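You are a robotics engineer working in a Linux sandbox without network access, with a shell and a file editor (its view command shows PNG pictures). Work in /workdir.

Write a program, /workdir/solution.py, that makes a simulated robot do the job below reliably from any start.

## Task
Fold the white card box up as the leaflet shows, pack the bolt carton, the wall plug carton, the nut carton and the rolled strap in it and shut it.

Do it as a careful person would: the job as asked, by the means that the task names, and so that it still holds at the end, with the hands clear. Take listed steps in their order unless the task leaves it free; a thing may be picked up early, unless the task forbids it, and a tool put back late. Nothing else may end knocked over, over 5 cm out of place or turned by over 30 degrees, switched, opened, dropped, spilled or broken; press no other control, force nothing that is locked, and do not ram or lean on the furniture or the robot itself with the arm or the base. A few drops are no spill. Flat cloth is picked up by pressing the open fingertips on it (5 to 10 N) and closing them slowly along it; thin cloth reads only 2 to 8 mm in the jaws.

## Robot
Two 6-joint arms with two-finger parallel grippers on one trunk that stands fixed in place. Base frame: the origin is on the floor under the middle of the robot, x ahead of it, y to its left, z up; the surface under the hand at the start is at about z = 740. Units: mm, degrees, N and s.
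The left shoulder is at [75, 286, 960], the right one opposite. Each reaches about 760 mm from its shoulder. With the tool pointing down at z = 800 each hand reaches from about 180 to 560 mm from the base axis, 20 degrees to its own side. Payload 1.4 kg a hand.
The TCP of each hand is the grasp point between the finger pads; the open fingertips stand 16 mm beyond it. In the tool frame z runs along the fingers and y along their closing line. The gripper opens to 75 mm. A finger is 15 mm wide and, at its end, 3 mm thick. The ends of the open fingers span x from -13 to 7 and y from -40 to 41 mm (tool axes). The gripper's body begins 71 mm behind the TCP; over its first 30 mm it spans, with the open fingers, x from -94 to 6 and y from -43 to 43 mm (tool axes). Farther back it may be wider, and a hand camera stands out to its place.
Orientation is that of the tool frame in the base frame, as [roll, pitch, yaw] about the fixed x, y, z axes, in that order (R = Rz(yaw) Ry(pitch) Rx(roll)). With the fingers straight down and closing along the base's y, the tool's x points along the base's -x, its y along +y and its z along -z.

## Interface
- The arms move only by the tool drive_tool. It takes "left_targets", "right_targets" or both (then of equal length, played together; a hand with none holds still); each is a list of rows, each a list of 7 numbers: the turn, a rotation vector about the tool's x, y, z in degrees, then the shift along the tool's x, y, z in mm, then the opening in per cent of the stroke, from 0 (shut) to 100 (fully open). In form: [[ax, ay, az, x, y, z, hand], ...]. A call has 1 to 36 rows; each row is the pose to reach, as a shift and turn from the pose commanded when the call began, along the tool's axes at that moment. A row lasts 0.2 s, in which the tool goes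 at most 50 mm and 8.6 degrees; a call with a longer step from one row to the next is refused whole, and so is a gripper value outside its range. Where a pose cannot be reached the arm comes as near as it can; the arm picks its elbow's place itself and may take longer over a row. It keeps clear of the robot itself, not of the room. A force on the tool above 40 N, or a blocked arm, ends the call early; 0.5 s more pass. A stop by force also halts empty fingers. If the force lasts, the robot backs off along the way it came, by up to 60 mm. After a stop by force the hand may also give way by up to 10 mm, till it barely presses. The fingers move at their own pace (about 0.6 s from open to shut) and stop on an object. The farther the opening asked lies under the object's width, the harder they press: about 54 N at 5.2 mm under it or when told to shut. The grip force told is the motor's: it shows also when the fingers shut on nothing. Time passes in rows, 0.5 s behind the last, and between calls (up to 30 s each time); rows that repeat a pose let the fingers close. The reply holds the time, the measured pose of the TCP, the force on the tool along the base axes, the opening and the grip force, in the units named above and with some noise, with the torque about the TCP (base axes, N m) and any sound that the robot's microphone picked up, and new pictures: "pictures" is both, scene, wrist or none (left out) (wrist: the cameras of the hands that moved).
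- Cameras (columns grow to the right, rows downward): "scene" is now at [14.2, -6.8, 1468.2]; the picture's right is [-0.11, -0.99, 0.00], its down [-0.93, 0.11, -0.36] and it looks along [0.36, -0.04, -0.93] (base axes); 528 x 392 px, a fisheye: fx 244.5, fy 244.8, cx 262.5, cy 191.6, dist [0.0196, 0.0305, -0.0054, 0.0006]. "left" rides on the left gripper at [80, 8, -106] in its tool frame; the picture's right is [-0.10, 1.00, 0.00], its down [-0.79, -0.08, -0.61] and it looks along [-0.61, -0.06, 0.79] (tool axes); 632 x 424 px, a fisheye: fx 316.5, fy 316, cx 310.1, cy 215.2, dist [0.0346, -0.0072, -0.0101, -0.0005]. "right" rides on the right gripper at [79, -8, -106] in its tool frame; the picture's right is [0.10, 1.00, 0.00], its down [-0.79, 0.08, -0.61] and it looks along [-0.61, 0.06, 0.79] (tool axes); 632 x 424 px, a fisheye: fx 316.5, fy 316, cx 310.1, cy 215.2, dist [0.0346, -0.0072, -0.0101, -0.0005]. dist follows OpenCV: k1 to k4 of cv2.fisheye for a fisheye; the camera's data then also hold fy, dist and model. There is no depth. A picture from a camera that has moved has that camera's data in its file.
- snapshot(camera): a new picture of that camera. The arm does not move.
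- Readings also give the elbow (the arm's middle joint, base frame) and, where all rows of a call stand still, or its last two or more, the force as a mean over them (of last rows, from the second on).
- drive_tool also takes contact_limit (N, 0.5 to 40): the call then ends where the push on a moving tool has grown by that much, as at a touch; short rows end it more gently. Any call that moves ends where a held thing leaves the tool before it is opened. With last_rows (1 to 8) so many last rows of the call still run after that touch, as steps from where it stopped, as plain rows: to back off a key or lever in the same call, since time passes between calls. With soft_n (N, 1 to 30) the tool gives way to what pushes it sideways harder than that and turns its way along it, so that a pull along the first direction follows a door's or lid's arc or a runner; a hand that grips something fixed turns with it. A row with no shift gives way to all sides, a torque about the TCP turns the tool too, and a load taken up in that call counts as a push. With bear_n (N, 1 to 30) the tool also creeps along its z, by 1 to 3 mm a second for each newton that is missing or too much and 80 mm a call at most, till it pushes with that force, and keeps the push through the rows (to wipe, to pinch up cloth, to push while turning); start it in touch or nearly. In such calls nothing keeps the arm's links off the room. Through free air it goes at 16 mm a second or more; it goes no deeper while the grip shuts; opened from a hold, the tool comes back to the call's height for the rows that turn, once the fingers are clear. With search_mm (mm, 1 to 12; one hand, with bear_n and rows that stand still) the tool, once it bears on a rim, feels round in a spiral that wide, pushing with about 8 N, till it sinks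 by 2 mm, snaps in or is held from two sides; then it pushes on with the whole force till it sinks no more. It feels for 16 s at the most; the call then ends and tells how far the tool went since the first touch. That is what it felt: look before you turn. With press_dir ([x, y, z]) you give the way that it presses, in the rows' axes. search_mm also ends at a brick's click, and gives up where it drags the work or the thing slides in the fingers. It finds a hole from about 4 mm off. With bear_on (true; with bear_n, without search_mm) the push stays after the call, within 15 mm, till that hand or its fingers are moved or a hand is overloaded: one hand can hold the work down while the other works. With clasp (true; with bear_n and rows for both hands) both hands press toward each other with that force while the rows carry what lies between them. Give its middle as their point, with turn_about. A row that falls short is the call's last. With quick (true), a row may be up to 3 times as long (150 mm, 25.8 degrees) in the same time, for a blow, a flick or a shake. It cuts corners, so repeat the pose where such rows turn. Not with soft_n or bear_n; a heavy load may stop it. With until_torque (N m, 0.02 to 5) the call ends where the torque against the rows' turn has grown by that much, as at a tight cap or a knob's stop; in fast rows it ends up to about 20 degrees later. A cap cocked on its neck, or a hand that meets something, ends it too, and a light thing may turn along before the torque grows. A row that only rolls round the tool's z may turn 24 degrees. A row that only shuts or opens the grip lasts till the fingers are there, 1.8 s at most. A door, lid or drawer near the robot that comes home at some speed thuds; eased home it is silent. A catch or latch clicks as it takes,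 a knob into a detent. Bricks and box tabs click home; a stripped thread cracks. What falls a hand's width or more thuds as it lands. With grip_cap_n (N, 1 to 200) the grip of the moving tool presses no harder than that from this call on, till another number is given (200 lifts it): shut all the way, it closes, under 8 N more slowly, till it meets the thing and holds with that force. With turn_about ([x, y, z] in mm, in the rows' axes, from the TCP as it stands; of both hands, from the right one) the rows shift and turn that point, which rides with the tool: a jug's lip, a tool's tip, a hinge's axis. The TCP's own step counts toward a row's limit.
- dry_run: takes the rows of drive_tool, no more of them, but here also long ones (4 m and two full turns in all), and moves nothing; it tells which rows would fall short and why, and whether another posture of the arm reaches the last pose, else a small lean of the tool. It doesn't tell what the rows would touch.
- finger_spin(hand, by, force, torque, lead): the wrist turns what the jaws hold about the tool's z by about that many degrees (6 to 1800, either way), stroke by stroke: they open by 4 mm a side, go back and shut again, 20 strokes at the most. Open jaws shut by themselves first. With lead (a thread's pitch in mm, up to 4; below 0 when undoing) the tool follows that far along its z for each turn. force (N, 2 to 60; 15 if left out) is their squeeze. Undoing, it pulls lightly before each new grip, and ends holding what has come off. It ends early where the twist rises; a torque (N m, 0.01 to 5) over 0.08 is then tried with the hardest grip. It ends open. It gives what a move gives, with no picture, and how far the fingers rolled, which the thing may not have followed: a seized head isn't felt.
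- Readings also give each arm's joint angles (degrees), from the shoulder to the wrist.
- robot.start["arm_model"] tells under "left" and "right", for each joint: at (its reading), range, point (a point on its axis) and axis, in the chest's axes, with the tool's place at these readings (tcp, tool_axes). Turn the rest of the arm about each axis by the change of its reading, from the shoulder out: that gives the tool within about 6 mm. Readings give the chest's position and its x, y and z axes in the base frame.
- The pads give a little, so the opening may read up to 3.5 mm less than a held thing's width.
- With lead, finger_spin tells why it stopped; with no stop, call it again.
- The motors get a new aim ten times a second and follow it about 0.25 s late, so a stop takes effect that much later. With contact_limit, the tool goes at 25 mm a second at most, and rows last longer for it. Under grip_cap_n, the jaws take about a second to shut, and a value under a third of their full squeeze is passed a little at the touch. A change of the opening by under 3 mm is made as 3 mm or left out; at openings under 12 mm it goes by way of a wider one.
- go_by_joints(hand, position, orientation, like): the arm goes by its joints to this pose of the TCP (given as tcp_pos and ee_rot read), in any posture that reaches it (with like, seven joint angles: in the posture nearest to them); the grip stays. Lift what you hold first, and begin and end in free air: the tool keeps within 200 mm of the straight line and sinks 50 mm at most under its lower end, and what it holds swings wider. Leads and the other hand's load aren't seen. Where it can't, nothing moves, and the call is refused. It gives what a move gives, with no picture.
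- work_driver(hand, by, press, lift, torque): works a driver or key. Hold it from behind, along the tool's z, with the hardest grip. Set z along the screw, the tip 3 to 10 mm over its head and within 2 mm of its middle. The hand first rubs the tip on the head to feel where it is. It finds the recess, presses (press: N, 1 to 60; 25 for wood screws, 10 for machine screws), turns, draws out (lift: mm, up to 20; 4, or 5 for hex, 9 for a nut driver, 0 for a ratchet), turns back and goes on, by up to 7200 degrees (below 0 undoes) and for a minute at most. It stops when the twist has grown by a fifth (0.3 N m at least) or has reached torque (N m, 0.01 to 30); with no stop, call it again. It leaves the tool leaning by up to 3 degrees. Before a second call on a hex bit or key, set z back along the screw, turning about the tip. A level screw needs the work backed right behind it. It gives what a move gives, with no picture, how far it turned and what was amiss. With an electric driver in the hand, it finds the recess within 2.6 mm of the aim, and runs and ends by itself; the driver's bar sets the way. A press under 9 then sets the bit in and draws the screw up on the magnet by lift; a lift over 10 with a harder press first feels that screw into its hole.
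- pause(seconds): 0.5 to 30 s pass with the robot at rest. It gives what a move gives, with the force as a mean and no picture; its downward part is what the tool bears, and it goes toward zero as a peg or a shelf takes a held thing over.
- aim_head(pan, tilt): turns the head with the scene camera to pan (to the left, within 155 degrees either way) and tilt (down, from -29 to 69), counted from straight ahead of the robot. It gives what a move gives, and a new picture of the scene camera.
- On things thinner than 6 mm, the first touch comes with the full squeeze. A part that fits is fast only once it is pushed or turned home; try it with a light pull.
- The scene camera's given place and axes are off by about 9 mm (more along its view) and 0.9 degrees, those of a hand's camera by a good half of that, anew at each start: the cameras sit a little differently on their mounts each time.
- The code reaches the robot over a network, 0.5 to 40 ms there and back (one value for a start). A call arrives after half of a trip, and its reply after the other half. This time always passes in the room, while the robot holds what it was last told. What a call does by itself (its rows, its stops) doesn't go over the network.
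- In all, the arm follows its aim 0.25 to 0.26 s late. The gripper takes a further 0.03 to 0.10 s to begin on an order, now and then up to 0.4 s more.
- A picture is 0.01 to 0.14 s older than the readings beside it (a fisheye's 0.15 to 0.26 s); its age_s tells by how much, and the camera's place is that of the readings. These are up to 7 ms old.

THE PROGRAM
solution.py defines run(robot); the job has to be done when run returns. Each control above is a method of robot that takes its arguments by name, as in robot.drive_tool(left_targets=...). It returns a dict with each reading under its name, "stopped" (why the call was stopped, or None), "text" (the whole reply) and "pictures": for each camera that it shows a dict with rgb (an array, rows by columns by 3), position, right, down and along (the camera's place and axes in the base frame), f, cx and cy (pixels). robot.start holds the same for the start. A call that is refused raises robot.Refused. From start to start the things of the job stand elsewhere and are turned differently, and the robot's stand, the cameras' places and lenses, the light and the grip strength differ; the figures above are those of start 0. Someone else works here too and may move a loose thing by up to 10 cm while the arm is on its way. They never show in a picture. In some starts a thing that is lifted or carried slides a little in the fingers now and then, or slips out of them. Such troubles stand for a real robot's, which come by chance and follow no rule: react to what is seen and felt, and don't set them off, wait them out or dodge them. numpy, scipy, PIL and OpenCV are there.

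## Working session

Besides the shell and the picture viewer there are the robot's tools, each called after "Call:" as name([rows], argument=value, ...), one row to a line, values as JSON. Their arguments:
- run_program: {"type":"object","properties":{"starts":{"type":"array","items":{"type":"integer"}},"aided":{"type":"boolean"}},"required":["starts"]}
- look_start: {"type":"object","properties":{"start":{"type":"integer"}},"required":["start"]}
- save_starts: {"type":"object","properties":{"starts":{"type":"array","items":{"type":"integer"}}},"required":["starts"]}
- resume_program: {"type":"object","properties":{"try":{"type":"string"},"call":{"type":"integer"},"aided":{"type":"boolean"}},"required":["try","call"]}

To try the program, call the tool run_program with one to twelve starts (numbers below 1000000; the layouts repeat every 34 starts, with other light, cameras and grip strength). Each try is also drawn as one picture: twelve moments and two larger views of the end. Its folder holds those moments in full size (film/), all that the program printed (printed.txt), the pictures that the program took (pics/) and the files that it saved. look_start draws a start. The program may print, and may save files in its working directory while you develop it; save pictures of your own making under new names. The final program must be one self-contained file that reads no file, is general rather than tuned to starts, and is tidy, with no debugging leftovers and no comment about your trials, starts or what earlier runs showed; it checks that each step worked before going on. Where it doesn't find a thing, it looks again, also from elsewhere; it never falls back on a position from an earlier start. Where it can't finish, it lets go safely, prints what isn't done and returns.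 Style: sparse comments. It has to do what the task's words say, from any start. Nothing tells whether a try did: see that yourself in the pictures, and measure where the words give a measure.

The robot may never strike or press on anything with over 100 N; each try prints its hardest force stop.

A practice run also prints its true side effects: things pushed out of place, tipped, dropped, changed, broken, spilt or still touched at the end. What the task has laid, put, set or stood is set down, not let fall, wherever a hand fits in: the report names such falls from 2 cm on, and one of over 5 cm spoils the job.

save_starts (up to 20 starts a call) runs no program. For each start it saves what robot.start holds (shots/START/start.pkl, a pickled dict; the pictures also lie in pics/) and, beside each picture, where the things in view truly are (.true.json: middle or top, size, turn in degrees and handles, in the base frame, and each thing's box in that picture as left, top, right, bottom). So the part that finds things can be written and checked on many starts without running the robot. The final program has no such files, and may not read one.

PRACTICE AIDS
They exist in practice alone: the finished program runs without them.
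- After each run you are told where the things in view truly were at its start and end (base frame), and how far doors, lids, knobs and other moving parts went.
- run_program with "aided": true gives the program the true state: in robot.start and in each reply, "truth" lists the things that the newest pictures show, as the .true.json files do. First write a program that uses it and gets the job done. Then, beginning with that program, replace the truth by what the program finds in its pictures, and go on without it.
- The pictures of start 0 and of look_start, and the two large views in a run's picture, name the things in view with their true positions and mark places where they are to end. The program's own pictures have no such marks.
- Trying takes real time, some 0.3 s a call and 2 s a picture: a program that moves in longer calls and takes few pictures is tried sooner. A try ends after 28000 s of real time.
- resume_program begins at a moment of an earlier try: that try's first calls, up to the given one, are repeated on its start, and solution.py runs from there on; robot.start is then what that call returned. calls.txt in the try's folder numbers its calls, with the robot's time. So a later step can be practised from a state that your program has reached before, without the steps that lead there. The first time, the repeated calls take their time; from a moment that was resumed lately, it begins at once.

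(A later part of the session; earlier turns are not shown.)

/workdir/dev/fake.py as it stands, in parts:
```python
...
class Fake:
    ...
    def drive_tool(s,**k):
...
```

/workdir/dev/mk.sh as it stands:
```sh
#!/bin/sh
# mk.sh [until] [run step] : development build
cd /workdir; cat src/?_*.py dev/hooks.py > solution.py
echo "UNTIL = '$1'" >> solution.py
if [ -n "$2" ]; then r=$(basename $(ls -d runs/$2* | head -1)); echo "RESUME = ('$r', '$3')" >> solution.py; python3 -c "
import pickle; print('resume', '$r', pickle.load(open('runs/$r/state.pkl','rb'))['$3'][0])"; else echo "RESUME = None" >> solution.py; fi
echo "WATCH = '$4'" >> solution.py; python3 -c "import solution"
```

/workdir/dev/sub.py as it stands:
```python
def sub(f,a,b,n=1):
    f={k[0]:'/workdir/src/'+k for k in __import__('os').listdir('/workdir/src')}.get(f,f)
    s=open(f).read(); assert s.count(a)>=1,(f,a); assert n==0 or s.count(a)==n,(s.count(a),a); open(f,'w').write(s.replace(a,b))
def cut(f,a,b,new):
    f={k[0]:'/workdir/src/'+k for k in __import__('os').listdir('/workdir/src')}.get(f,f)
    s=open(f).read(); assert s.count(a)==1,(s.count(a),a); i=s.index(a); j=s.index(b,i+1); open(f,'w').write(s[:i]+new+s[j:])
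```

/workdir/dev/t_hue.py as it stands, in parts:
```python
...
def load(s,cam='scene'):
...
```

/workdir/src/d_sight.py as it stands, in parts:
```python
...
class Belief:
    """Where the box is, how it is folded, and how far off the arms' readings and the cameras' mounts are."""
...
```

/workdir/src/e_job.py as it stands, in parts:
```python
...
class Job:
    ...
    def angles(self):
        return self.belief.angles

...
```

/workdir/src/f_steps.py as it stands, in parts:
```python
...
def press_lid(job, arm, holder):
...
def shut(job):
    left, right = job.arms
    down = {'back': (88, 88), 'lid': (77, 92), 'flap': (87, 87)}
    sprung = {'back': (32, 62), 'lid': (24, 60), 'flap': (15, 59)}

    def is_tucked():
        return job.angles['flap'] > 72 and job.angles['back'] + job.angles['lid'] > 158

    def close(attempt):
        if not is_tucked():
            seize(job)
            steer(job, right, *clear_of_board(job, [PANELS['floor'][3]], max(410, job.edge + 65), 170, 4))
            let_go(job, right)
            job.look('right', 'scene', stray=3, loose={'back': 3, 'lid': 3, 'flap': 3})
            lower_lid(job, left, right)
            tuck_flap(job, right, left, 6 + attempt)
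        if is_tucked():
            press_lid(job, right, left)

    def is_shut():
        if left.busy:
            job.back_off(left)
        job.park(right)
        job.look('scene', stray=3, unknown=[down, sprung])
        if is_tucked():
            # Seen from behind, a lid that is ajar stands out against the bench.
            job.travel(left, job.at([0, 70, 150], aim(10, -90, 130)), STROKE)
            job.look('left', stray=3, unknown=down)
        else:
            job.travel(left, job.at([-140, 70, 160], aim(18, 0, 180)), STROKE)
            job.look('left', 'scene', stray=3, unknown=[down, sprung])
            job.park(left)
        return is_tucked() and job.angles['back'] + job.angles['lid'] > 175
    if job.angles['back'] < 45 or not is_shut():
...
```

```bash
cd /workdir; cat > solution.py <<'E'
import numpy as np
from scipy.spatial.transform import Rotation as Rot
def show(r, tag):
    out = {t['name'][15:]: round(t['now'], 1) for t in r.get('truth', []) if 'now' in t}
    print(tag, {k: v for k, v in out.items() if k in ('back wall', 'lid', 'lid flap', 'left side', 'front wall', 'inner wall')}, r.get('right_tcp_pos'), r.get('right_wrist_force'), r.get('left_tcp_pos'))
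def run(robot):
    r = robot.start
    show(r, 'start')
    R = Rot.from_euler('xyz', r['right_ee_rot'], degrees=True).as_matrix()
    for k in range(6):
        d = R.T @ [0, 0, -6]
        r = robot.drive_tool(right_targets=[[0, 0, 0, *d, 0]] * 4, pictures='wrist')
        show(r, k)
E
```

```text
(no output)
```

Call:
resume_program(try="091_start211", call=374, aided=true)

```text
start 211: the program ran to its end; ended at 837 s after 6 calls; force stops 0; side effects: fittings box back is still touched; fittings box lid is still touched; picture: runs/107_start211/film.png
truly, at the start (base frame, mm): white card box middle [402.0, 169.0, 741.0], turned -14.0 degrees; bolt carton middle [536.0, -152.0, 763.0], turned -93.0 degrees; white card box inside top [402.0, 171.0, 743.0], turned -14.0 degrees; wall plug carton middle [462.0, -168.0, 763.0], turned -93.0 degrees; nut carton middle [393.0, -114.0, 763.0], turned -93.0 degrees; rolled strap middle [328.0, -185.0, 763.0], turned -93.0 degrees; white card box front wall middle [376.0, 69.0, 741.0], turned to -0.0 degrees (shut 90.0, open 0.0); white card box wall top middle [368.0, 40.0, 741.0], turned to -0.0 degrees (shut 90.0, open 0.0); white card box left front ear middle [252.0, 102.0, 741.0], turned to -0.0 degrees (shut 90.0, open 0.0); white card box inner wall middle [361.0, 12.0, 741.0], turned to -0.0 degrees (shut 90.0, open 0.0); wax pad middle [330.0, -438.0, 750.0], turned -90.0 degrees; white card box left side middle [277.0, 201.0, 741.0], turned to -0.0 degrees (shut 90.0, open 0.0); wax tin lid middle [370.0, -510.0, 746.0], turned -90.0 degrees; wax tin middle [370.0, -365.0, 761.0], turned -90.0 degrees; white card box right front ear middle [500.0, 38.0, 741.0], turned to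 -0.0 degrees (shut 90.0, open 0.0); white card box right side middle [526.0, 137.0, 741.0], turned to 0.0 degrees (shut 90.0, open 0.0)
truly, at the end (base frame, mm): white card box middle [406.0, 171.0, 741.0], turned 6.0 degrees; bolt carton middle [378.0, 140.0, 754.0], turned -173.0 degrees; white card box back wall middle [398.0, 249.0, 768.0], turned to 87.2 degrees (shut 90.0, open 0.0); white card box wall top middle [415.0, 98.0, 795.0], turned to 86.1 degrees (shut 90.0, open 0.0); white card box lid middle [405.0, 179.0, 802.0], turned to 87.0 degrees (shut 90.0, open 0.0); white card box lid flap middle [414.0, 107.0, 787.0], turned to 91.2 degrees (shut 90.0, open 0.0); white card box left back ear middle [326.0, 236.0, 768.0], turned to 89.4 degrees (shut 90.0, open 0.0); white card box front wall middle [415.0, 95.0, 768.0], turned to 89.5 degrees (shut 90.0, open 0.0); white card box inner wall middle [414.0, 102.0, 769.0], turned to 93.1 degrees (shut 90.0, open 0.0); white card box left lid wing middle [309.0, 163.0, 782.0], turned to 87.8 degrees (shut 90.0, open 0.0); white card box left side middle [305.0, 160.0, 768.0], turned to 89.0 degrees (shut 90.0, open 0.0); fittings board middle [431.0, -146.0, 746.0], turned -93.0 degrees; fittings box leaflet middle [684.0, 200.0, 883.0], turned -90.0 degrees; wax tin middle [370.0, -365.0, 761.0], turned -90.0 degrees
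truly, parts that move: white card box front wall turns from 90 (shut) to 0 (open) degrees: -0 at the start, -0 to 89.5 on the way, 89.5 at the end; white card box wall top turns from 90 (shut) to 0 (open) degrees: -0 at the start, -0 to 86.1 on the way, 86.1 at the end; white card box left front ear turns from 90 (shut) to 0 (open) degrees: -0 at the start, -0 to -0 on the way, -0 at the end; white card box inner wall turns from 90 (shut) to 0 (open) degrees: -0 at the start, -0 to 93.1 on the way, 93.1 at the end; white card box left side turns from 90 (shut) to 0 (open) degrees: -0 at the start, -0 to 89 on the way, 89 at the end; white card box right front ear turns from 90 (shut) to 0 (open) degrees: -0 at the start, -0 to -0 on the way, -0 at the end; white card box right side turns from 90 (shut) to 0 (open) degrees: 0 at the start, 0 to 89.1 on the way, 89.1 at the end; white card box back wall turns from 90 (shut) to 0 (open) degrees: 87.2 at the start, 87.2 to 87.2 on the way, 87.2 at the end
start {'back wall': 87.2, 'lid': 87.0, 'lid flap': 91.3, 'front wall': 89.5, 'inner wall': 93.1, 'left side': 89.0} [413.8, 65.0, 868.4] [1.6, 1.1, -0.1] [393.4, 238.6, 781.3]
0 {'back wall': 87.2, 'lid': 87.0, 'lid flap': 91.3, 'front wall': 89.5, 'inner wall': 93.1, 'left side': 89.0} [411.0, 64.7, 865.2] [0.4, 1.3, 1.6] [393.3, 238.5, 781.3]
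1 {'back wall': 87.2, 'lid': 87.0, 'lid flap': 91.2, 'front wall': 89.5, 'inner wall': 93.1, 'left side': 89.0} [411.3, 64.2, 861.0] [-1.1, -1.3, 1.2] [393.3, 238.4, 781.3]
2 {'back wall': 87.2, 'lid': 87.0, 'lid flap': 91.2, 'front wall': 89.5, 'inner wall': 93.1, 'left side': 89.0} [412.1, 64.2, 856.0] [0.4, 0.2, 0.6] [393.2, 238.3, 781.3]
3 {'back wall': 87.2, 'lid': 87.0, 'lid flap': 91.2, 'front wall': 89.5, 'inner wall': 93.1, 'left side': 89.0} [411.7, 64.1, 849.6] [-1.8, -1.1, 0.7] [393.2, 238.3, 781.3]
4 {'back wall': 87.2, 'lid': 87.0, 'lid flap': 91.2, 'front wall': 89.5, 'inner wall': 93.1, 'left side': 89.0} [411.7, 64.6, 843.7] [0.5, 0.8, 1.2] [393.2, 238.2, 781.3]
5 {'back wall': 87.2, 'lid': 87.0, 'lid flap': 91.2, 'front wall': 89.5, 'inner wall': 93.1, 'left side': 89.0} [412.3, 64.6, 837.2] [-1.0, -0.3, 1.2] [393.1, 238.2, 781.3]
```

```bash
cd /workdir; python3 - <<'E'
exec(open('dev/sub.py').read())
sub('src/f_steps.py',"""    def close(attempt):
        if not is_tucked():
""","""    def close(attempt):
        nonlocal pressed
        pressed = False
        if not is_tucked():
""")
sub('src/f_steps.py',"""            press_lid(job, right, left)

""","""            press_lid(job, right, left)
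            pressed = True

""")
sub('src/f_steps.py',"""    sprung = {'back': (32, 62), 'lid': (24, 60), 'flap': (15, 59)}

    def is_tucked""","""    sprung = {'back': (32, 62), 'lid': (24, 60), 'flap': (15, 59)}
    pressed = False

    def is_tucked""")
sub('src/f_steps.py',"""        return is_tucked() and job.angles['back'] + job.angles['lid'] > 175""","""        return pressed and is_tucked() and job.angles['back'] + job.angles['lid'] > 176""")
E
sh dev/mk.sh; python3 - <<'E'
import pickle,glob,sys
sys.path.insert(0,'/workdir')
from solution import *
b=Belief()
for d in sorted(glob.glob('/workdir/runs/0[7-9]*_start*')):
    try: log,looks=pickle.load(open(d+'/log.pkl','rb'))
    except Exception: continue
    out=[]
    for l in looks:
        if l['at'].startswith(('is_shut','tuck_flap')) and 'unknown' in l['args']:
            b.x=l['after'][1]; t=l['after'][4]
            out.append(f"{l['at'][:4]}{l['cams'][0][0]} {b['back']+b['lid']:.0f}/{b['flap']:.0f} ({t.get('back',0)+t.get('lid',0):.0f}/{t.get('flap',0):.0f})")
    if out: print(d[-13:],' | '.join(out)[:200])
E
```

```text
ns/077_start1 is_sr 181/87 (182/87)
s/077_start10 is_sr 180/87 (181/86)
s/077_start27 is_sr 181/87 (181/87)
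ns/077_start8 is_sr 180/87 (180/88)
s/078_start37 is_sr 180/87 (182/87)
s/078_start43 is_sr 181/87 (182/87)
s/078_start46 is_sr 181/87 (181/87)
s/078_start54 is_sr 180/87 (180/88)
s/078_start55 is_sr 180/87 (182/87)
s/078_start58 is_sr 168/85 (182/87) | is_sr 180/87 (183/85)
s/078_start60 is_sr 181/87 (181/87)
s/078_start64 is_sr 179/87 (181/87)
/080_start100 is_sl 179/87 (182/85)
/080_start101 is_sl 179/87 (181/87)
s/080_start68 is_sl 179/87 (181/88)
s/080_start70 is_sl 114/50 (117/44) | is_sl 158/88 (146/43)
s/080_start72 is_sl 180/87 (181/87)
s/080_start73 is_sl 179/87 (181/88)
s/080_start81 is_sl 180/87 (181/88)
s/080_start84 is_sl 179/87 (181/87)
s/084_start70 is_ss 104/51 (106/47) | tuckr 148/46 (138/43) | tuckr 157/10 (157/10) | tuckr 172/61 (171/10) | is_ss 127/21 (127/22)
s/085_start70 is_ss 104/54 (107/48) | is_ss 113/49 (113/48) | tuckr 164/98 (170/93) | is_ss 165/87 (181/86) | is_sl 179/87 (181/86)
s/086_start70 is_ss 102/49 (103/48) | is_sl 103/51 (103/48) | tuckr 164/100 (170/93) | is_ss 180/87 (182/85) | is_sl 179/87 (182/85)
s/087_start40 tuckr 169/88 (170/93) | is_ss 168/87 (182/88) | is_sl 180/87 (182/88)
s/087_start41 tuckr 164/87 (170/93) | is_ss 166/87 (181/87) | is_sl 179/87 (181/87)
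s/087_start45 tuckr 169/92 (170/93) | is_ss 167/87 (180/87) | is_sl 178/87 (180/87)
s/087_start48 tuckr 164/95 (170/93) | is_ss 182/87 (181/88) | is_sl 180/87 (181/88)
s/087_start49 tuckr 164/86 (170/93) | is_ss 166/87 (181/87) | is_sl 178/87 (181/87)
s/087_start51 tuckr 153/48 (170/93) | is_ss 96/41 (170/93) | is_sl 165/87 (170/93) | is_ss 168/87 (181/93) | is_sl 181/87 (181/88)
s/087_start52 tuckr 169/89 (170/93) | is_ss 182/87 (181/87) | is_sl 181/87 (181/87)
s/087_start53 tuckr 164/89 (170/93) | is_ss 166/87 (181/87) | is_sl 180/87 (181/87)
s/087_start56 tuckr 164/78 (170/93) | is_ss 182/87 (182/88) | is_sl 180/87 (182/88)
s/087_start57 tuckr 164/99 (170/93) | is_ss 166/87 (181/87) | is_sl 178/87 (181/87)
/092_start206 tuckr 164/79 (170/93) | is_ss 181/87 (181/87) | is_sl 179/87 (181/87)
/092_start211 tuckr 164/92 (170/93) | is_ss 166/87 (180/87) | is_sl 180/87 (180/87)
```

Call:
run_program(starts=[300,301,302,303,304,305,306,307,308,309,310,311], aided=true)

```text
start 300: the program ran to its end; ended at 908 s after 417 calls; force stops 0; side effects: none; picture: runs/108_start300/film.png
truly, at the start (base frame, mm): white card box middle [488.0, 113.0, 741.0], turned 12.0 degrees; bolt carton middle [652.0, -263.0, 763.0], turned -101.0 degrees; white card box inside top [488.0, 115.0, 743.0], turned 12.0 degrees; wall plug carton middle [577.0, -269.0, 763.0], turned -101.0 degrees; nut carton middle [515.0, -206.0, 763.0], turned -101.0 degrees; rolled strap middle [441.0, -268.0, 763.0], turned -101.0 degrees; white card box left side middle [363.0, 87.0, 741.0], turned to -0.0 degrees (shut 90.0, open 0.0); white card box left front ear middle [384.0, -13.0, 741.0], turned to -0.0 degrees (shut 90.0, open 0.0); white card box left back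 ear middle [342.0, 188.0, 741.0], turned to 0.0 degrees (shut 90.0, open 0.0); wax pad middle [430.0, -488.0, 750.0], turned -90.0 degrees; wax tin lid middle [470.0, -560.0, 746.0], turned -90.0 degrees; wax tin middle [470.0, -415.0, 761.0], turned -90.0 degrees; white card box front wall middle [509.0, 12.0, 741.0], turned to -0.0 degrees (shut 90.0, open 0.0); white card box left lid wing middle [332.0, 290.0, 741.0], turned to 0.0 degrees (shut 90.0, open 0.0); white card box wall top middle [515.0, -17.0, 741.0], turned to -0.0 degrees (shut 90.0, open 0.0); white card box back wall middle [467.0, 214.0, 741.0], turned to -0.0 degrees (shut 90.0, open 0.0)
truly, at the end (base frame, mm): wax pad middle [430.0, -488.0, 750.0], turned -90.0 degrees; wax tin lid middle [470.0, -560.0, 746.0], turned -90.0 degrees; wax tin middle [470.0, -415.0, 761.0], turned -90.0 degrees; white card box back wall middle [407.0, 250.0, 768.0], turned to 89.1 degrees (shut 90.0, open 0.0); white card box left lid wing middle [319.0, 166.0, 772.0], turned to 88.0 degrees (shut 90.0, open 0.0); white card box lid middle [415.0, 179.0, 792.0], turned to 92.7 degrees (shut 90.0, open 0.0); white card box left side middle [315.0, 162.0, 768.0], turned to 89.5 degrees (shut 90.0, open 0.0); duster middle [670.0, -496.0, 762.0], its own corners [[746.0, -574.0, 741.0], [777.0, -462.0, 743.0], [623.0, -438.0, 741.0], [598.0, -629.0, 741.0]], 28% lying open; fittings board middle [549.0, -243.0, 746.0], turned -101.0 degrees; white card box right side middle [517.0, 185.0, 768.0], turned to 89.5 degrees (shut 90.0, open 0.0)
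truly, parts that move: white card box left side turns from 90 (shut) to 0 (open) degrees: -0 at the start, -0 to 136.4 on the way, 89.5 at the end; white card box left front ear turns from 90 (shut) to 0 (open) degrees: -0 at the start, -3.6 to 151.3 on the way, 89.6 at the end; white card box left back ear turns from 90 (shut) to 0 (open) degrees: 0 at the start, -3.6 to 151.5 on the way, 90.7 at the end; white card box front wall turns from 90 (shut) to 0 (open) degrees: -0 at the start, -4.5 to 90.4 on the way, 89.5 at the end; white card box left lid wing turns from 90 (shut) to 0 (open) degrees: 0 at the start, 0 to 144.8 on the way, 88 at the end; white card box wall top turns from 90 (shut) to 0 (open) degrees: -0 at the start, -0.1 to 97.8 on the way, 86 at the end; white card box back wall turns from 90 (shut) to 0 (open) degrees: -0 at the start, -1.3 to 90.5 on the way, 89.1 at the end; white card box lid flap turns from 90 (shut) to 0 (open) degrees: 0 at the start, -10.1 to 114 on the way, 87.4 at the end
all steps done

start 301: the program ran to its end; ended at 884 s after 416 calls; force stops 0; side effects: none; picture: runs/108_start301/film.png
truly, at the start (base frame, mm): white card box middle [470.0, 57.0, 741.0], turned 13.0 degrees; bolt carton middle [614.0, -279.0, 763.0], turned -89.0 degrees; white card box inside top [469.0, 59.0, 743.0], turned 13.0 degrees; wall plug carton middle [542.0, -300.0, 763.0], turned -89.0 degrees; nut carton middle [469.0, -252.0, 763.0], turned -89.0 degrees; rolled strap middle [409.0, -328.0, 763.0], turned -89.0 degrees; white card box left side middle [345.0, 29.0, 741.0], turned to 0.0 degrees (shut 90.0, open 0.0); white card box left back ear middle [322.0, 129.0, 741.0], turned to 0.0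 degrees (shut 90.0, open 0.0); white card box left front ear middle [367.0, -71.0, 741.0], turned to -0.0 degrees (shut 90.0, open 0.0); fittings board middle [509.0, -281.0, 746.0], turned -89.0 degrees; wax tin middle [420.0, -465.0, 761.0], turned -90.0 degrees; white card box left lid wing middle [311.0, 231.0, 741.0], turned to 0.0 degrees (shut 90.0, open 0.0); white card box back wall middle [447.0, 158.0, 741.0], turned to -0.0 degrees (shut 90.0, open 0.0); wax pad middle [380.0, -538.0, 750.0], turned -90.0 degrees; white card box front wall middle [492.0, -44.0, 741.0], turned to -0.0 degrees (shut 90.0, open 0.0); white card box wall top middle [499.0, -73.0, 741.0], turned to -0.0 degrees (shut 90.0, open 0.0)
truly, at the end (base frame, mm): wax pad middle [380.0, -538.0, 750.0], turned -90.0 degrees; wax tin middle [420.0, -465.0, 761.0], turned -90.0 degrees; wax tin lid middle [420.0, -610.0, 746.0], turned -90.0 degrees; white card box back wall middle [393.0, 265.0, 768.0], turned to 88.6 degrees (shut 90.0, open 0.0); fittings board middle [510.0, -281.0, 746.0], turned -89.0 degrees; duster middle [620.0, -546.0, 762.0], its own corners [[696.0, -624.0, 741.0], [727.0, -512.0, 743.0], [573.0, -488.0, 741.0], [548.0, -679.0, 741.0]], 28% lying open; white card box left lid wing middle [307.0, 178.0, 772.0], turned to 88.0 degrees (shut 90.0, open 0.0); white card box lid middle [403.0, 195.0, 793.0], turned to 92.9 degrees (shut 90.0, open 0.0); white card box left side middle [303.0, 174.0, 768.0], turned to 89.5 degrees (shut 90.0, open 0.0); white card box right side middle [505.0, 203.0, 768.0], turned to 89.5 degrees (shut 90.0, open 0.0)
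truly, parts that move: white card box left side turns from 90 (shut) to 0 (open) degrees: 0 at the start, 0 to 141.6 on the way, 89.5 at the end; white card box left back ear turns from 90 (shut) to 0 (open) degrees: 0 at the start, -14.4 to 152.3 on the way, 90.7 at the end; white card box left front ear turns from 90 (shut) to 0 (open) degrees: -0 at the start, -14.4 to 151.7 on the way, 89.6 at the end; white card box left lid wing turns from 90 (shut) to 0 (open) degrees: 0 at the start, 0 to 145.1 on the way, 88 at the end; white card box back wall turns from 90 (shut) to 0 (open) degrees: -0 at the start, -1.4 to 90.5 on the way, 88.6 at the end; white card box front wall turns from 90 (shut) to 0 (open) degrees: -0 at the start, -5 to 90.5 on the way, 89.5 at the end; white card box wall top turns from 90 (shut) to 0 (open) degrees: -0 at the start, -0 to 97.9 on the way, 86 at the end; white card box lid flap turns from 90 (shut) to 0 (open) degrees: 0 at the start, -10.9 to 110.5 on the way, 87 at the end
all steps done

start 302: the program ran to its end; ended at 892 s after 406 calls; force stops 0; side effects: none; picture: runs/108_start302/film.png
truly, at the start (base frame, mm): white card box middle [336.0, 129.0, 741.0], turned 0.0 degrees; bolt carton middle [488.0, -203.0, 763.0], turned -98.0 degrees; white card box inside top [336.0, 131.0, 743.0], turned 0.0 degrees; wall plug carton middle [413.0, -212.0, 763.0], turned -98.0 degrees; nut carton middle [349.0, -152.0, 763.0], turned -98.0 degrees; rolled strap middle [277.0, -218.0, 763.0], turned -98.0 degrees; fittings board middle [384.0, -187.0, 746.0], turned -98.0 degrees; white card box left front ear middle [207.0, 28.0, 741.0], turned to -0.0 degrees (shut 90.0, open 0.0); white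 card box front wall middle [335.0, 26.0, 741.0], turned to -0.0 degrees (shut 90.0, open 0.0); white card box wall top middle [335.0, -4.0, 741.0], turned to -0.0 degrees (shut 90.0, open 0.0); white card box inner wall middle [335.0, -33.0, 741.0], turned to -0.0 degrees (shut 90.0, open 0.0); white card box left side middle [208.0, 131.0, 741.0], turned to -0.0 degrees (shut 90.0, open 0.0); wax tin middle [320.0, -365.0, 761.0], turned -90.0 degrees; white card box right front ear middle [463.0, 26.0, 741.0], turned to -0.0 degrees (shut 90.0, open 0.0); white card box left back ear middle [209.0, 233.0, 741.0], turned to 0.0 degrees (shut 90.0, open 0.0); white card box back wall middle [337.0, 233.0, 741.0], turned to -0.0 degrees (shut 90.0, open 0.0)
truly, at the end (base frame, mm): wax tin lid middle [320.0, -510.0, 746.0], turned -90.0 degrees; wax pad middle [280.0, -438.0, 750.0], turned -90.0 degrees; wax tin middle [320.0, -365.0, 761.0], turned -90.0 degrees; duster middle [520.0, -446.0, 762.0], its own corners [[596.0, -524.0, 741.0], [627.0, -412.0, 743.0], [473.0, -388.0, 741.0], [448.0, -579.0, 741.0]], 28% lying open; white card box back wall middle [396.0, 257.0, 768.0], turned to 88.2 degrees (shut 90.0, open 0.0); fittings board middle [384.0, -187.0, 746.0], turned -98.0 degrees; white card box left lid wing middle [307.0, 173.0, 773.0], turned to 88.0 degrees (shut 90.0, open 0.0); white card box lid middle [404.0, 187.0, 793.0], turned to 93.0 degrees (shut 90.0, open 0.0); white card box left side middle [303.0, 169.0, 768.0], turned to 89.5 degrees (shut 90.0, open 0.0); white card box right side middle [505.0, 192.0, 768.0], turned to 89.5 degrees (shut 90.0, open 0.0)
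truly, parts that move: white card box left front ear turns from 90 (shut) to 0 (open) degrees: -0 at the start, -4.7 to 151.6 on the way, 89.6 at the end; white card box front wall turns from 90 (shut) to 0 (open) degrees: -0 at the start, -3.9 to 90.5 on the way, 89.5 at the end; white card box wall top turns from 90 (shut) to 0 (open) degrees: -0 at the start, -0 to 97.9 on the way, 86.8 at the end; white card box inner wall turns from 90 (shut) to 0 (open) degrees: -0 at the start, -1.3 to 109.4 on the way, 92.5 at the end; white card box left side turns from 90 (shut) to 0 (open) degrees: -0 at the start, -0 to 136.9 on the way, 89.5 at the end; white card box right front ear turns from 90 (shut) to 0 (open) degrees: -0 at the start, -18.4 to 151.5 on the way, 89.6 at the end; white card box left back ear turns from 90 (shut) to 0 (open) degrees: 0 at the start, -4.7 to 152.1 on the way, 90.1 at the end; white card box back wall turns from 90 (shut) to 0 (open) degrees: -0 at the start, -1.4 to 90.5 on the way, 88.2 at the end
all steps done

start 303: the program ran to its end; ended at 853 s after 388 calls; force stops 0; side effects: none; picture: runs/108_start303/film.png
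truly, at the start (base frame, mm): white card box middle [496.0, 131.0, 741.0], turned -3.0 degrees; bolt carton middle [371.0, -146.0, 763.0], turned 76.0 degrees; white card box inside top [496.0, 133.0, 743.0], turned -3.0 degrees; wall plug carton middle [447.0, -144.0, 763.0], turned 76.0 degrees; nut carton middle [505.0, -210.0, 763.0], turned 76.0 degrees; rolled strap middle [582.0, -152.0, 763.0], turned 76.0 degrees; white card box left side middle [368.0, 138.0, 741.0], turned to 0.0 degrees (shut 90.0, open 0.0); white card box left front ear middle [362.0, 36.0, 741.0], turned to -0.0 degrees (shut 90.0, open 0.0); white card box left back ear middle [374.0, 241.0, 741.0], turned to 0.0 degrees (shut 90.0, open 0.0); fittings board middle [473.0, -172.0, 746.0], turned 76.0 degrees; white card box front wall middle [490.0, 28.0, 741.0], turned to -0.0 degrees (shut 90.0, open 0.0); white card box wall top middle [488.0, -2.0, 741.0], turned to -0.0 degrees (shut 90.0, open 0.0); wax tin middle [420.0, -365.0, 761.0], turned -90.0 degrees; white card box inner wall middle [487.0, -31.0, 741.0], turned to -0.0 degrees (shut 90.0, open 0.0); white card box back wall middle [502.0, 234.0, 741.0], turned to -0.0 degrees (shut 90.0, open 0.0); white card box left lid wing middle [391.0, 342.0, 741.0], turned to 0.0 degrees (shut 90.0, open 0.0)
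truly, at the end (base frame, mm): wax pad middle [380.0, -438.0, 750.0], turned -90.0 degrees; wax tin lid middle [420.0, -510.0, 746.0], turned -90.0 degrees; wax tin middle [420.0, -365.0, 761.0], turned -90.0 degrees; white card box back wall middle [413.0, 238.0, 768.0], turned to 88.1 degrees (shut 90.0, open 0.0); white card box left lid wing middle [322.0, 157.0, 773.0], turned to 88.0 degrees (shut 90.0, open 0.0); white card box lid middle [419.0, 167.0, 793.0], turned to 93.1 degrees (shut 90.0, open 0.0); duster middle [620.0, -446.0, 762.0], its own corners [[696.0, -524.0, 741.0], [727.0, -412.0, 743.0], [573.0, -388.0, 741.0], [548.0, -579.0, 741.0]], 28% lying open; white card box left side middle [318.0, 152.0, 768.0], turned to 89.4 degrees (shut 90.0, open 0.0); white card box right side middle [521.0, 169.0, 768.0], turned to 89.4 degrees (shut 90.0, open 0.0); fittings board middle [473.0, -172.0, 746.0], turned 76.0 degrees
truly, parts that move: white card box left side turns from 90 (shut) to 0 (open) degrees: 0 at the start, 0 to 139.1 on the way, 89.4 at the end; white card box left front ear turns from 90 (shut) to 0 (open) degrees: -0 at the start, -9.2 to 151.3 on the way, 89.6 at the end; white card box left back ear turns from 90 (shut) to 0 (open) degrees: 0 at the start, -9.2 to 152.5 on the way, 90 at the end; white card box front wall turns from 90 (shut) to 0 (open) degrees: -0 at the start, -4.4 to 90.4 on the way, 89.5 at the end; white card box wall top turns from 90 (shut) to 0 (open) degrees: -0 at the start, -0.2 to 96.7 on the way, 85.2 at the end; white card box inner wall turns from 90 (shut) to 0 (open) degrees: -0 at the start, -0.1 to 109.3 on the way, 94 at the end; white card box back wall turns from 90 (shut) to 0 (open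) degrees: -0 at the start, -1.3 to 90.5 on the way, 88.1 at the end; white card box left lid wing turns from 90 (shut) to 0 (open) degrees: 0 at the start, 0 to 149.2 on the way, 88 at the end
all steps done

start 304: the program ran to its end; ended at 877 s after 399 calls; force stops 0; side effects: none; picture: runs/108_start304/film.png
truly, at the start (base frame, mm): white card box middle [397.0, 108.0, 741.0], turned 3.0 degrees; bolt carton middle [400.0, -248.0, 763.0], turned 90.0 degrees; white card box inside top [397.0, 110.0, 743.0], turned 3.0 degrees; wall plug carton middle [473.0, -228.0, 763.0], turned 90.0 degrees; nut carton middle [545.0, -278.0, 763.0], turned 90.0 degrees; rolled strap middle [606.0, -203.0, 763.0], turned 90.0 degrees; white card box left side middle [269.0, 102.0, 741.0], turned to 0.0 degrees (shut 90.0, open 0.0); white card box left front ear middle [274.0, -1.0, 741.0], turned to -0.0 degrees (shut 90.0, open 0.0); white card box front wall middle [402.0, 5.0, 741.0], turned to -0.0 degrees (shut 90.0, open 0.0); white card box left back ear middle [264.0, 204.0, 741.0], turned to 0.0 degrees (shut 90.0, open 0.0); white card box wall top middle [403.0, -25.0, 741.0], turned to -0.0 degrees (shut 90.0, open 0.0); white card box inner wall middle [405.0, -54.0, 741.0], turned to -0.0 degrees (shut 90.0, open 0.0); fittings board middle [505.0, -248.0, 746.0], turned 90.0 degrees; white card box back wall middle [392.0, 211.0, 741.0], turned to -0.0 degrees (shut 90.0, open 0.0); wax tin middle [320.0, -415.0, 761.0], turned -90.0 degrees; white card box left lid wing middle [270.0, 307.0, 741.0], turned to 0.0 degrees (shut 90.0, open 0.0)
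truly, at the end (base frame, mm): wax pad middle [280.0, -488.0, 750.0], turned -90.0 degrees; wax tin lid middle [320.0, -560.0, 746.0], turned -90.0 degrees; wax tin middle [320.0, -415.0, 761.0], turned -90.0 degrees; duster middle [520.0, -496.0, 762.0], its own corners [[596.0, -574.0, 741.0], [627.0, -462.0, 743.0], [473.0, -438.0, 741.0], [448.0, -629.0, 741.0]], 28% lying open; white card box back wall middle [401.0, 236.0, 768.0], turned to 88.4 degrees (shut 90.0, open 0.0); white card box left lid wing middle [310.0, 154.0, 772.0], turned to 88.0 degrees (shut 90.0, open 0.0); white card box lid middle [407.0, 165.0, 793.0], turned to 93.1 degrees (shut 90.0, open 0.0); white card box left side middle [306.0, 150.0, 768.0], turned to 89.5 degrees (shut 90.0, open 0.0); fittings board middle [505.0, -248.0, 746.0], turned 90.0 degrees; white card box right side middle [509.0, 167.0, 768.0], turned to 89.5 degrees (shut 90.0, open 0.0)
truly, parts that move: white card box left side turns from 90 (shut) to 0 (open) degrees: 0 at the start, 0 to 139.3 on the way, 89.5 at the end; white card box left front ear turns from 90 (shut) to 0 (open) degrees: -0 at the start, -9.7 to 151.8 on the way, 89.6 at the end; white card box front wall turns from 90 (shut) to 0 (open) degrees: -0 at the start, -4.1 to 90.5 on the way, 89.5 at the end; white card box left back ear turns from 90 (shut) to 0 (open) degrees: 0 at the start, -9.6 to 152.3 on the way, 89.8 at the end; white card box wall top turns from 90 (shut) to 0 (open) degrees: -0 at the start, -0.1 to 97.1 on the way, 85.2 at the end; white card box inner wall turns from 90 (shut) to 0 (open) degrees: -0 at the start, -0 to 109.6 on the way, 94 at the end; white card box back wall turns from 90 (shut) to 0 (open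) degrees: -0 at the start, -1.3 to 90.5 on the way, 88.4 at the end; white card box left lid wing turns from 90 (shut) to 0 (open) degrees: 0 at the start, 0 to 144.9 on the way, 88 at the end
all steps done

start 305: the program ran to its end; ended at 973 s after 451 calls; force stops 0; side effects: none; picture: runs/108_start305/film.png
truly, at the start (base frame, mm): white card box middle [450.0, 274.0, 741.0], turned -16.0 degrees; bolt carton middle [615.0, -112.0, 763.0], turned -99.0 degrees; white card box inside top [450.0, 275.0, 743.0], turned -16.0 degrees; wall plug carton middle [539.0, -120.0, 763.0], turned -99.0 degrees; nut carton middle [476.0, -60.0, 763.0], turned -99.0 degrees; rolled strap middle [404.0, -124.0, 763.0], turned -99.0 degrees; white card box wall top middle [412.0, 146.0, 741.0], turned to -0.0 degrees (shut 90.0, open 0.0); white card box front wall middle [421.0, 175.0, 741.0], turned to -0.0 degrees (shut 90.0, open 0.0); white card box left front ear middle [298.0, 212.0, 741.0], turned to -0.0 degrees (shut 90.0, open 0.0); white card box inner wall middle [404.0, 118.0, 741.0], turned to -0.0 degrees (shut 90.0, open 0.0); white card box left side middle [327.0, 310.0, 741.0], turned to -0.0 degrees (shut 90.0, open 0.0); wax pad middle [380.0, -338.0, 750.0], turned -90.0 degrees; wax tin lid middle [420.0, -410.0, 746.0], turned -90.0 degrees; white card box right front ear middle [544.0, 139.0, 741.0], turned to -0.0 degrees (shut 90.0, open 0.0); white card box right side middle [573.0, 237.0, 741.0], turned to 0.0 degrees (shut 90.0, open 0.0); wax tin middle [420.0, -265.0, 761.0], turned -90.0 degrees
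truly, at the end (base frame, mm): wax tin lid middle [420.0, -410.0, 746.0], turned -90.0 degrees; wax pad middle [380.0, -338.0, 750.0], turned -90.0 degrees; wax tin middle [420.0, -265.0, 761.0], turned -90.0 degrees; white card box back wall middle [390.0, 259.0, 768.0], turned to 88.6 degrees (shut 90.0, open 0.0); white card box left lid wing middle [302.0, 173.0, 773.0], turned to 88.0 degrees (shut 90.0, open 0.0); white card box lid middle [399.0, 188.0, 793.0], turned to 92.4 degrees (shut 90.0, open 0.0); white card box left side middle [298.0, 169.0, 768.0], turned to 89.4 degrees (shut 90.0, open 0.0); duster middle [620.0, -346.0, 762.0], its own corners [[696.0, -424.0, 741.0], [727.0, -311.0, 743.0], [573.0, -288.0, 741.0], [549.0, -478.0, 741.0]], 28% lying open; white card box right side middle [500.0, 195.0, 768.0], turned to 89.4 degrees (shut 90.0, open 0.0)
truly, parts that move: white card box wall top turns from 90 (shut) to 0 (open) degrees: -0 at the start, -0.1 to 97 on the way, 86.4 at the end; white card box front wall turns from 90 (shut) to 0 (open) degrees: -0 at the start, -3.5 to 91.1 on the way, 89.5 at the end; white card box left front ear turns from 90 (shut) to 0 (open) degrees: -0 at the start, -6.6 to 152 on the way, 89.6 at the end; white card box inner wall turns from 90 (shut) to 0 (open) degrees: -0 at the start, -0 to 109.7 on the way, 92.8 at the end; white card box left side turns from 90 (shut) to 0 (open) degrees: -0 at the start, -0 to 137.9 on the way, 89.4 at the end; white card box right front ear turns from 90 (shut) to 0 (open) degrees: -0 at the start, -10.8 to 151.8 on the way, 89.6 at the end; white card box right side turns from 90 (shut) to 0 (open) degrees: 0 at the start, 0 to 139.9 on the way, 89.4 at the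 end; white card box left lid wing turns from 90 (shut) to 0 (open) degrees: 0 at the start, 0 to 144.1 on the way, 88 at the end
all steps done

start 306: the program ran to its end; ended at 874 s after 399 calls; force stops 0; side effects: none; picture: runs/108_start306/film.png
truly, at the start (base frame, mm): white card box middle [452.0, 74.0, 741.0], turned -4.0 degrees; bolt carton middle [624.0, -226.0, 763.0], turned -79.0 degrees; white card box inside top [453.0, 76.0, 743.0], turned -4.0 degrees; wall plug carton middle [557.0, -260.0, 763.0], turned -79.0 degrees; nut carton middle [476.0, -225.0, 763.0], turned -79.0 degrees; rolled strap middle [431.0, -311.0, 763.0], turned -79.0 degrees; white card box left side middle [325.0, 84.0, 741.0], turned to 0.0 degrees (shut 90.0, open 0.0); white card box left front ear middle [318.0, -19.0, 741.0], turned to -0.0 degrees (shut 90.0, open 0.0); white card box left back ear middle [332.0, 186.0, 741.0], turned to 0.0 degrees (shut 90.0, open 0.0); white card box front wall middle [445.0, -29.0, 741.0], turned to -0.0 degrees (shut 90.0, open 0.0); white card box back wall middle [460.0, 178.0, 741.0], turned to -0.0 degrees (shut 90.0, open 0.0); white card box wall top middle [443.0, -58.0, 741.0], turned to -0.0 degrees (shut 90.0, open 0.0); wax tin middle [420.0, -415.0, 761.0], turned -90.0 degrees; white card box inner wall middle [441.0, -88.0, 741.0], turned to -0.0 degrees (shut 90.0, open 0.0); white card box left lid wing middle [350.0, 287.0, 741.0], turned to 0.0 degrees (shut 90.0, open 0.0); fittings board middle [522.0, -247.0, 746.0], turned -79.0 degrees
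truly, at the end (base frame, mm): wax pad middle [380.0, -488.0, 750.0], turned -90.0 degrees; wax tin lid middle [420.0, -560.0, 746.0], turned -90.0 degrees; wax tin middle [420.0, -415.0, 761.0], turned -90.0 degrees; white card box back wall middle [407.0, 242.0, 768.0], turned to 87.7 degrees (shut 90.0, open 0.0); duster middle [620.0, -496.0, 762.0], its own corners [[696.0, -574.0, 741.0], [727.0, -462.0, 743.0], [573.0, -438.0, 741.0], [548.0, -629.0, 741.0]], 28% lying open; white card box left lid wing middle [316.0, 160.0, 774.0], turned to 88.0 degrees (shut 90.0, open 0.0); white card box lid middle [414.0, 171.0, 794.0], turned to 92.4 degrees (shut 90.0, open 0.0); white card box left side middle [313.0, 155.0, 768.0], turned to 89.3 degrees (shut 90.0, open 0.0); fittings board middle [522.0, -247.0, 746.0], turned -79.0 degrees; white card box right side middle [516.0, 173.0, 768.0], turned to 89.3 degrees (shut 90.0, open 0.0)
truly, parts that move: white card box left side turns from 90 (shut) to 0 (open) degrees: 0 at the start, 0 to 138.9 on the way, 89.3 at the end; white card box left front ear turns from 90 (shut) to 0 (open) degrees: -0 at the start, -8.9 to 152.1 on the way, 89.6 at the end; white card box left back ear turns from 90 (shut) to 0 (open) degrees: 0 at the start, -8.8 to 151.7 on the way, 89.7 at the end; white card box front wall turns from 90 (shut) to 0 (open) degrees: -0 at the start, -3.7 to 90.5 on the way, 89.5 at the end; white card box back wall turns from 90 (shut) to 0 (open) degrees: -0 at the start, -1.3 to 90.5 on the way, 87.7 at the end; white card box wall top turns from 90 (shut) to 0 (open) degrees: -0 at the start, -0.1 to 96.2 on the way, 85.1 at the end; white card box inner wall turns from 90 (shut) to 0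 (open) degrees: -0 at the start, -0.1 to 109.3 on the way, 94.1 at the end; white card box left lid wing turns from 90 (shut) to 0 (open) degrees: 0 at the start, 0 to 145.6 on the way, 88 at the end
all steps done

start 307: the program ran to its end; ended at 949 s after 435 calls; force stops 1, the hardest at 40 N; side effects: none; picture: runs/108_start307/film.png
truly, at the start (base frame, mm): white card box middle [439.0, 238.0, 741.0], turned 1.0 degrees; bolt carton middle [625.0, -117.0, 763.0], turned -106.0 degrees; white card box inside top [439.0, 240.0, 743.0], turned 1.0 degrees; wall plug carton middle [550.0, -117.0, 763.0], turned -106.0 degrees; nut carton middle [494.0, -49.0, 763.0], turned -106.0 degrees; rolled strap middle [415.0, -104.0, 763.0], turned -106.0 degrees; white card box left side middle [311.0, 236.0, 741.0], turned to -0.0 degrees (shut 90.0, open 0.0); white card box left front ear middle [313.0, 133.0, 741.0], turned to -0.0 degrees (shut 90.0, open 0.0); white card box front wall middle [441.0, 135.0, 741.0], turned to -0.0 degrees (shut 90.0, open 0.0); white card box wall top middle [442.0, 105.0, 741.0], turned to -0.0 degrees (shut 90.0, open 0.0); white card box left back ear middle [310.0, 338.0, 741.0], turned to 0.0 degrees (shut 90.0, open 0.0); white card box inner wall middle [442.0, 75.0, 741.0], turned to -0.0 degrees (shut 90.0, open 0.0); white card box back wall middle [438.0, 341.0, 741.0], turned to -0.0 degrees (shut 90.0, open 0.0); wax tin lid middle [420.0, -410.0, 746.0], turned -90.0 degrees; white card box right side middle [568.0, 240.0, 741.0], turned to 0.0 degrees (shut 90.0, open 0.0); wax pad middle [380.0, -338.0, 750.0], turned -90.0 degrees
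truly, at the end (base frame, mm): wax tin lid middle [420.0, -410.0, 746.0], turned -90.0 degrees; wax pad middle [380.0, -338.0, 750.0], turned -90.0 degrees; white card box back wall middle [412.0, 236.0, 768.0], turned to 88.7 degrees (shut 90.0, open 0.0); wax tin middle [420.0, -265.0, 761.0], turned -90.0 degrees; white card box left lid wing middle [320.0, 155.0, 773.0], turned to 88.0 degrees (shut 90.0, open 0.0); white card box lid middle [417.0, 165.0, 793.0], turned to 92.7 degrees (shut 90.0, open 0.0); white card box left side middle [316.0, 151.0, 768.0], turned to 89.4 degrees (shut 90.0, open 0.0); duster middle [620.0, -346.0, 762.0], its own corners [[696.0, -424.0, 741.0], [727.0, -312.0, 743.0], [573.0, -288.0, 741.0], [548.0, -479.0, 741.0]], 28% lying open; white card box right side middle [519.0, 166.0, 768.0], turned to 89.4 degrees (shut 90.0, open 0.0)
truly, parts that move: white card box left side turns from 90 (shut) to 0 (open) degrees: -0 at the start, -0 to 139.8 on the way, 89.4 at the end; white card box left front ear turns from 90 (shut) to 0 (open) degrees: -0 at the start, -10.7 to 151.5 on the way, 89.6 at the end; white card box front wall turns from 90 (shut) to 0 (open) degrees: -0 at the start, -5.3 to 90.4 on the way, 89.5 at the end; white card box wall top turns from 90 (shut) to 0 (open) degrees: -0 at the start, -0.2 to 96.4 on the way, 86 at the end; white card box left back ear turns from 90 (shut) to 0 (open) degrees: 0 at the start, -10.6 to 152.1 on the way, 90.4 at the end; white card box inner wall turns from 90 (shut) to 0 (open) degrees: -0 at the start, -0 to 110 on the way, 93.2 at the end; white card box back wall turns from 90 (shut) to 0 (open) degrees: -0 at the start, -1.4 to 90.5 on the way, 88.7 at the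 end; white card box right side turns from 90 (shut) to 0 (open) degrees: 0 at the start, 0 to 139.7 on the way, 89.4 at the end
FAILED in fold_front Failed('the right arm cannot reach [373. 231. 802.]')
FAILED in fold_front Failed('the right arm cannot reach [373. 240. 802.]')
FAILED in fold_front Failed('the right arm cannot reach [373. 250. 804.]')
all steps done

start 308: the program ran to its end; ended at 825 s after 379 calls; force stops 0; side effects: none; picture: runs/108_start308/film.png
truly, at the start (base frame, mm): white card box middle [378.0, 232.0, 741.0], turned 1.0 degrees; bolt carton middle [556.0, -107.0, 763.0], turned -96.0 degrees; white card box inside top [378.0, 234.0, 743.0], turned 1.0 degrees; wall plug carton middle [481.0, -118.0, 763.0], turned -96.0 degrees; nut carton middle [415.0, -61.0, 763.0], turned -96.0 degrees; rolled strap middle [346.0, -128.0, 763.0], turned -96.0 degrees; white card box front wall middle [379.0, 129.0, 741.0], turned to -0.0 degrees (shut 90.0, open 0.0); white card box left front ear middle [251.0, 127.0, 741.0], turned to -0.0 degrees (shut 90.0, open 0.0); white card box wall top middle [380.0, 99.0, 741.0], turned to -0.0 degrees (shut 90.0, open 0.0); white card box inner wall middle [380.0, 69.0, 741.0], turned to -0.0 degrees (shut 90.0, open 0.0); white card box left side middle [249.0, 230.0, 741.0], turned to -0.0 degrees (shut 90.0, open 0.0); wax tin lid middle [370.0, -410.0, 746.0], turned -90.0 degrees; white card box right front ear middle [507.0, 131.0, 741.0], turned to -0.0 degrees (shut 90.0, open 0.0); wax pad middle [330.0, -338.0, 750.0], turned -90.0 degrees; white card box left back ear middle [248.0, 332.0, 741.0], turned to 0.0 degrees (shut 90.0, open 0.0); white card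 box back wall middle [376.0, 335.0, 741.0], turned to -0.0 degrees (shut 90.0, open 0.0)
truly, at the end (base frame, mm): wax tin lid middle [370.0, -410.0, 746.0], turned -90.0 degrees; wax pad middle [330.0, -338.0, 750.0], turned -90.0 degrees; wax tin middle [370.0, -265.0, 761.0], turned -90.0 degrees; white card box back wall middle [416.0, 239.0, 768.0], turned to 88.6 degrees (shut 90.0, open 0.0); white card box left lid wing middle [323.0, 159.0, 771.0], turned to 88.0 degrees (shut 90.0, open 0.0); white card box lid middle [420.0, 168.0, 792.0], turned to 93.6 degrees (shut 90.0, open 0.0); white card box left side middle [319.0, 155.0, 768.0], turned to 89.6 degrees (shut 90.0, open 0.0); duster middle [570.0, -346.0, 762.0], its own corners [[646.0, -424.0, 741.0], [677.0, -311.0, 743.0], [523.0, -288.0, 741.0], [499.0, -478.0, 741.0]], 28% lying open; fittings box leaflet middle [680.0, 295.0, 883.0], turned -89.0 degrees; white card box right side middle [522.0, 168.0, 768.0], turned to 89.6 degrees (shut 90.0, open 0.0)
truly, parts that move: white card box front wall turns from 90 (shut) to 0 (open) degrees: -0 at the start, -3.4 to 90.5 on the way, 89.5 at the end; white card box left front ear turns from 90 (shut) to 0 (open) degrees: -0 at the start, -4.9 to 151.7 on the way, 89.6 at the end; white card box wall top turns from 90 (shut) to 0 (open) degrees: -0 at the start, -0.3 to 97 on the way, 86.6 at the end; white card box inner wall turns from 90 (shut) to 0 (open) degrees: -0 at the start, -0.5 to 109.9 on the way, 92.6 at the end; white card box left side turns from 90 (shut) to 0 (open) degrees: -0 at the start, -0 to 137 on the way, 89.6 at the end; white card box right front ear turns from 90 (shut) to 0 (open) degrees: -0 at the start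, -12.9 to 151.7 on the way, 89.6 at the end; white card box left back ear turns from 90 (shut) to 0 (open) degrees: 0 at the start, -4.9 to 152.5 on the way, 90.2 at the end; white card box back wall turns from 90 (shut) to 0 (open) degrees: -0 at the start, -1.3 to 90.5 on the way, 88.6 at the end
all steps done

start 309: the program ran to its end; ended at 860 s after 404 calls; force stops 0; side effects: none; picture: runs/108_start309/film.png
truly, at the start (base frame, mm): white card box middle [450.0, 240.0, 741.0], turned 4.0 degrees; bolt carton middle [452.0, -116.0, 763.0], turned 107.0 degrees; white card box inside top [450.0, 241.0, 743.0], turned 4.0 degrees; wall plug carton middle [516.0, -76.0, 763.0], turned 107.0 degrees; nut carton middle [599.0, -103.0, 763.0], turned 107.0 degrees; rolled strap middle [636.0, -14.0, 763.0], turned 107.0 degrees; wax tin middle [370.0, -265.0, 761.0], turned -90.0 degrees; white card box left front ear middle [329.0, 130.0, 741.0], turned to -0.0 degrees (shut 90.0, open 0.0); white card box left side middle [322.0, 232.0, 741.0], turned to 0.0 degrees (shut 90.0, open 0.0); wax pad middle [330.0, -338.0, 750.0], turned -90.0 degrees; white card box front wall middle [457.0, 137.0, 741.0], turned to -0.0 degrees (shut 90.0, open 0.0); white card box wall top middle [459.0, 107.0, 741.0], turned to -0.0 degrees (shut 90.0, open 0.0); fittings board middle [552.0, -86.0, 746.0], turned 107.0 degrees; white card box inner wall middle [460.0, 78.0, 741.0], turned to -0.0 degrees (shut 90.0, open 0.0); white card box left back ear middle [316.0, 334.0, 741.0], turned to 0.0 degrees (shut 90.0, open 0.0); wax tin lid middle [370.0, -410.0, 746.0], turned -90.0 degrees
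truly, at the end (base frame, mm): wax tin lid middle [370.0, -410.0, 746.0], turned -90.0 degrees; wax pad middle [330.0, -338.0, 750.0], turned -90.0 degrees; wax tin middle [370.0, -265.0, 761.0], turned -90.0 degrees; white card box back wall middle [402.0, 246.0, 768.0], turned to 88.3 degrees (shut 90.0, open 0.0); duster middle [570.0, -346.0, 762.0], its own corners [[646.0, -424.0, 741.0], [677.0, -312.0, 743.0], [523.0, -288.0, 741.0], [498.0, -479.0, 741.0]], 28% lying open; white card box left lid wing middle [312.0, 164.0, 772.0], turned to 88.0 degrees (shut 90.0, open 0.0); white card box lid middle [409.0, 176.0, 793.0], turned to 93.1 degrees (shut 90.0, open 0.0); white card box left side middle [309.0, 160.0, 768.0], turned to 89.5 degrees (shut 90.0, open 0.0); white card box right side middle [511.0, 179.0, 768.0], turned to 89.5 degrees (shut 90.0, open 0.0)
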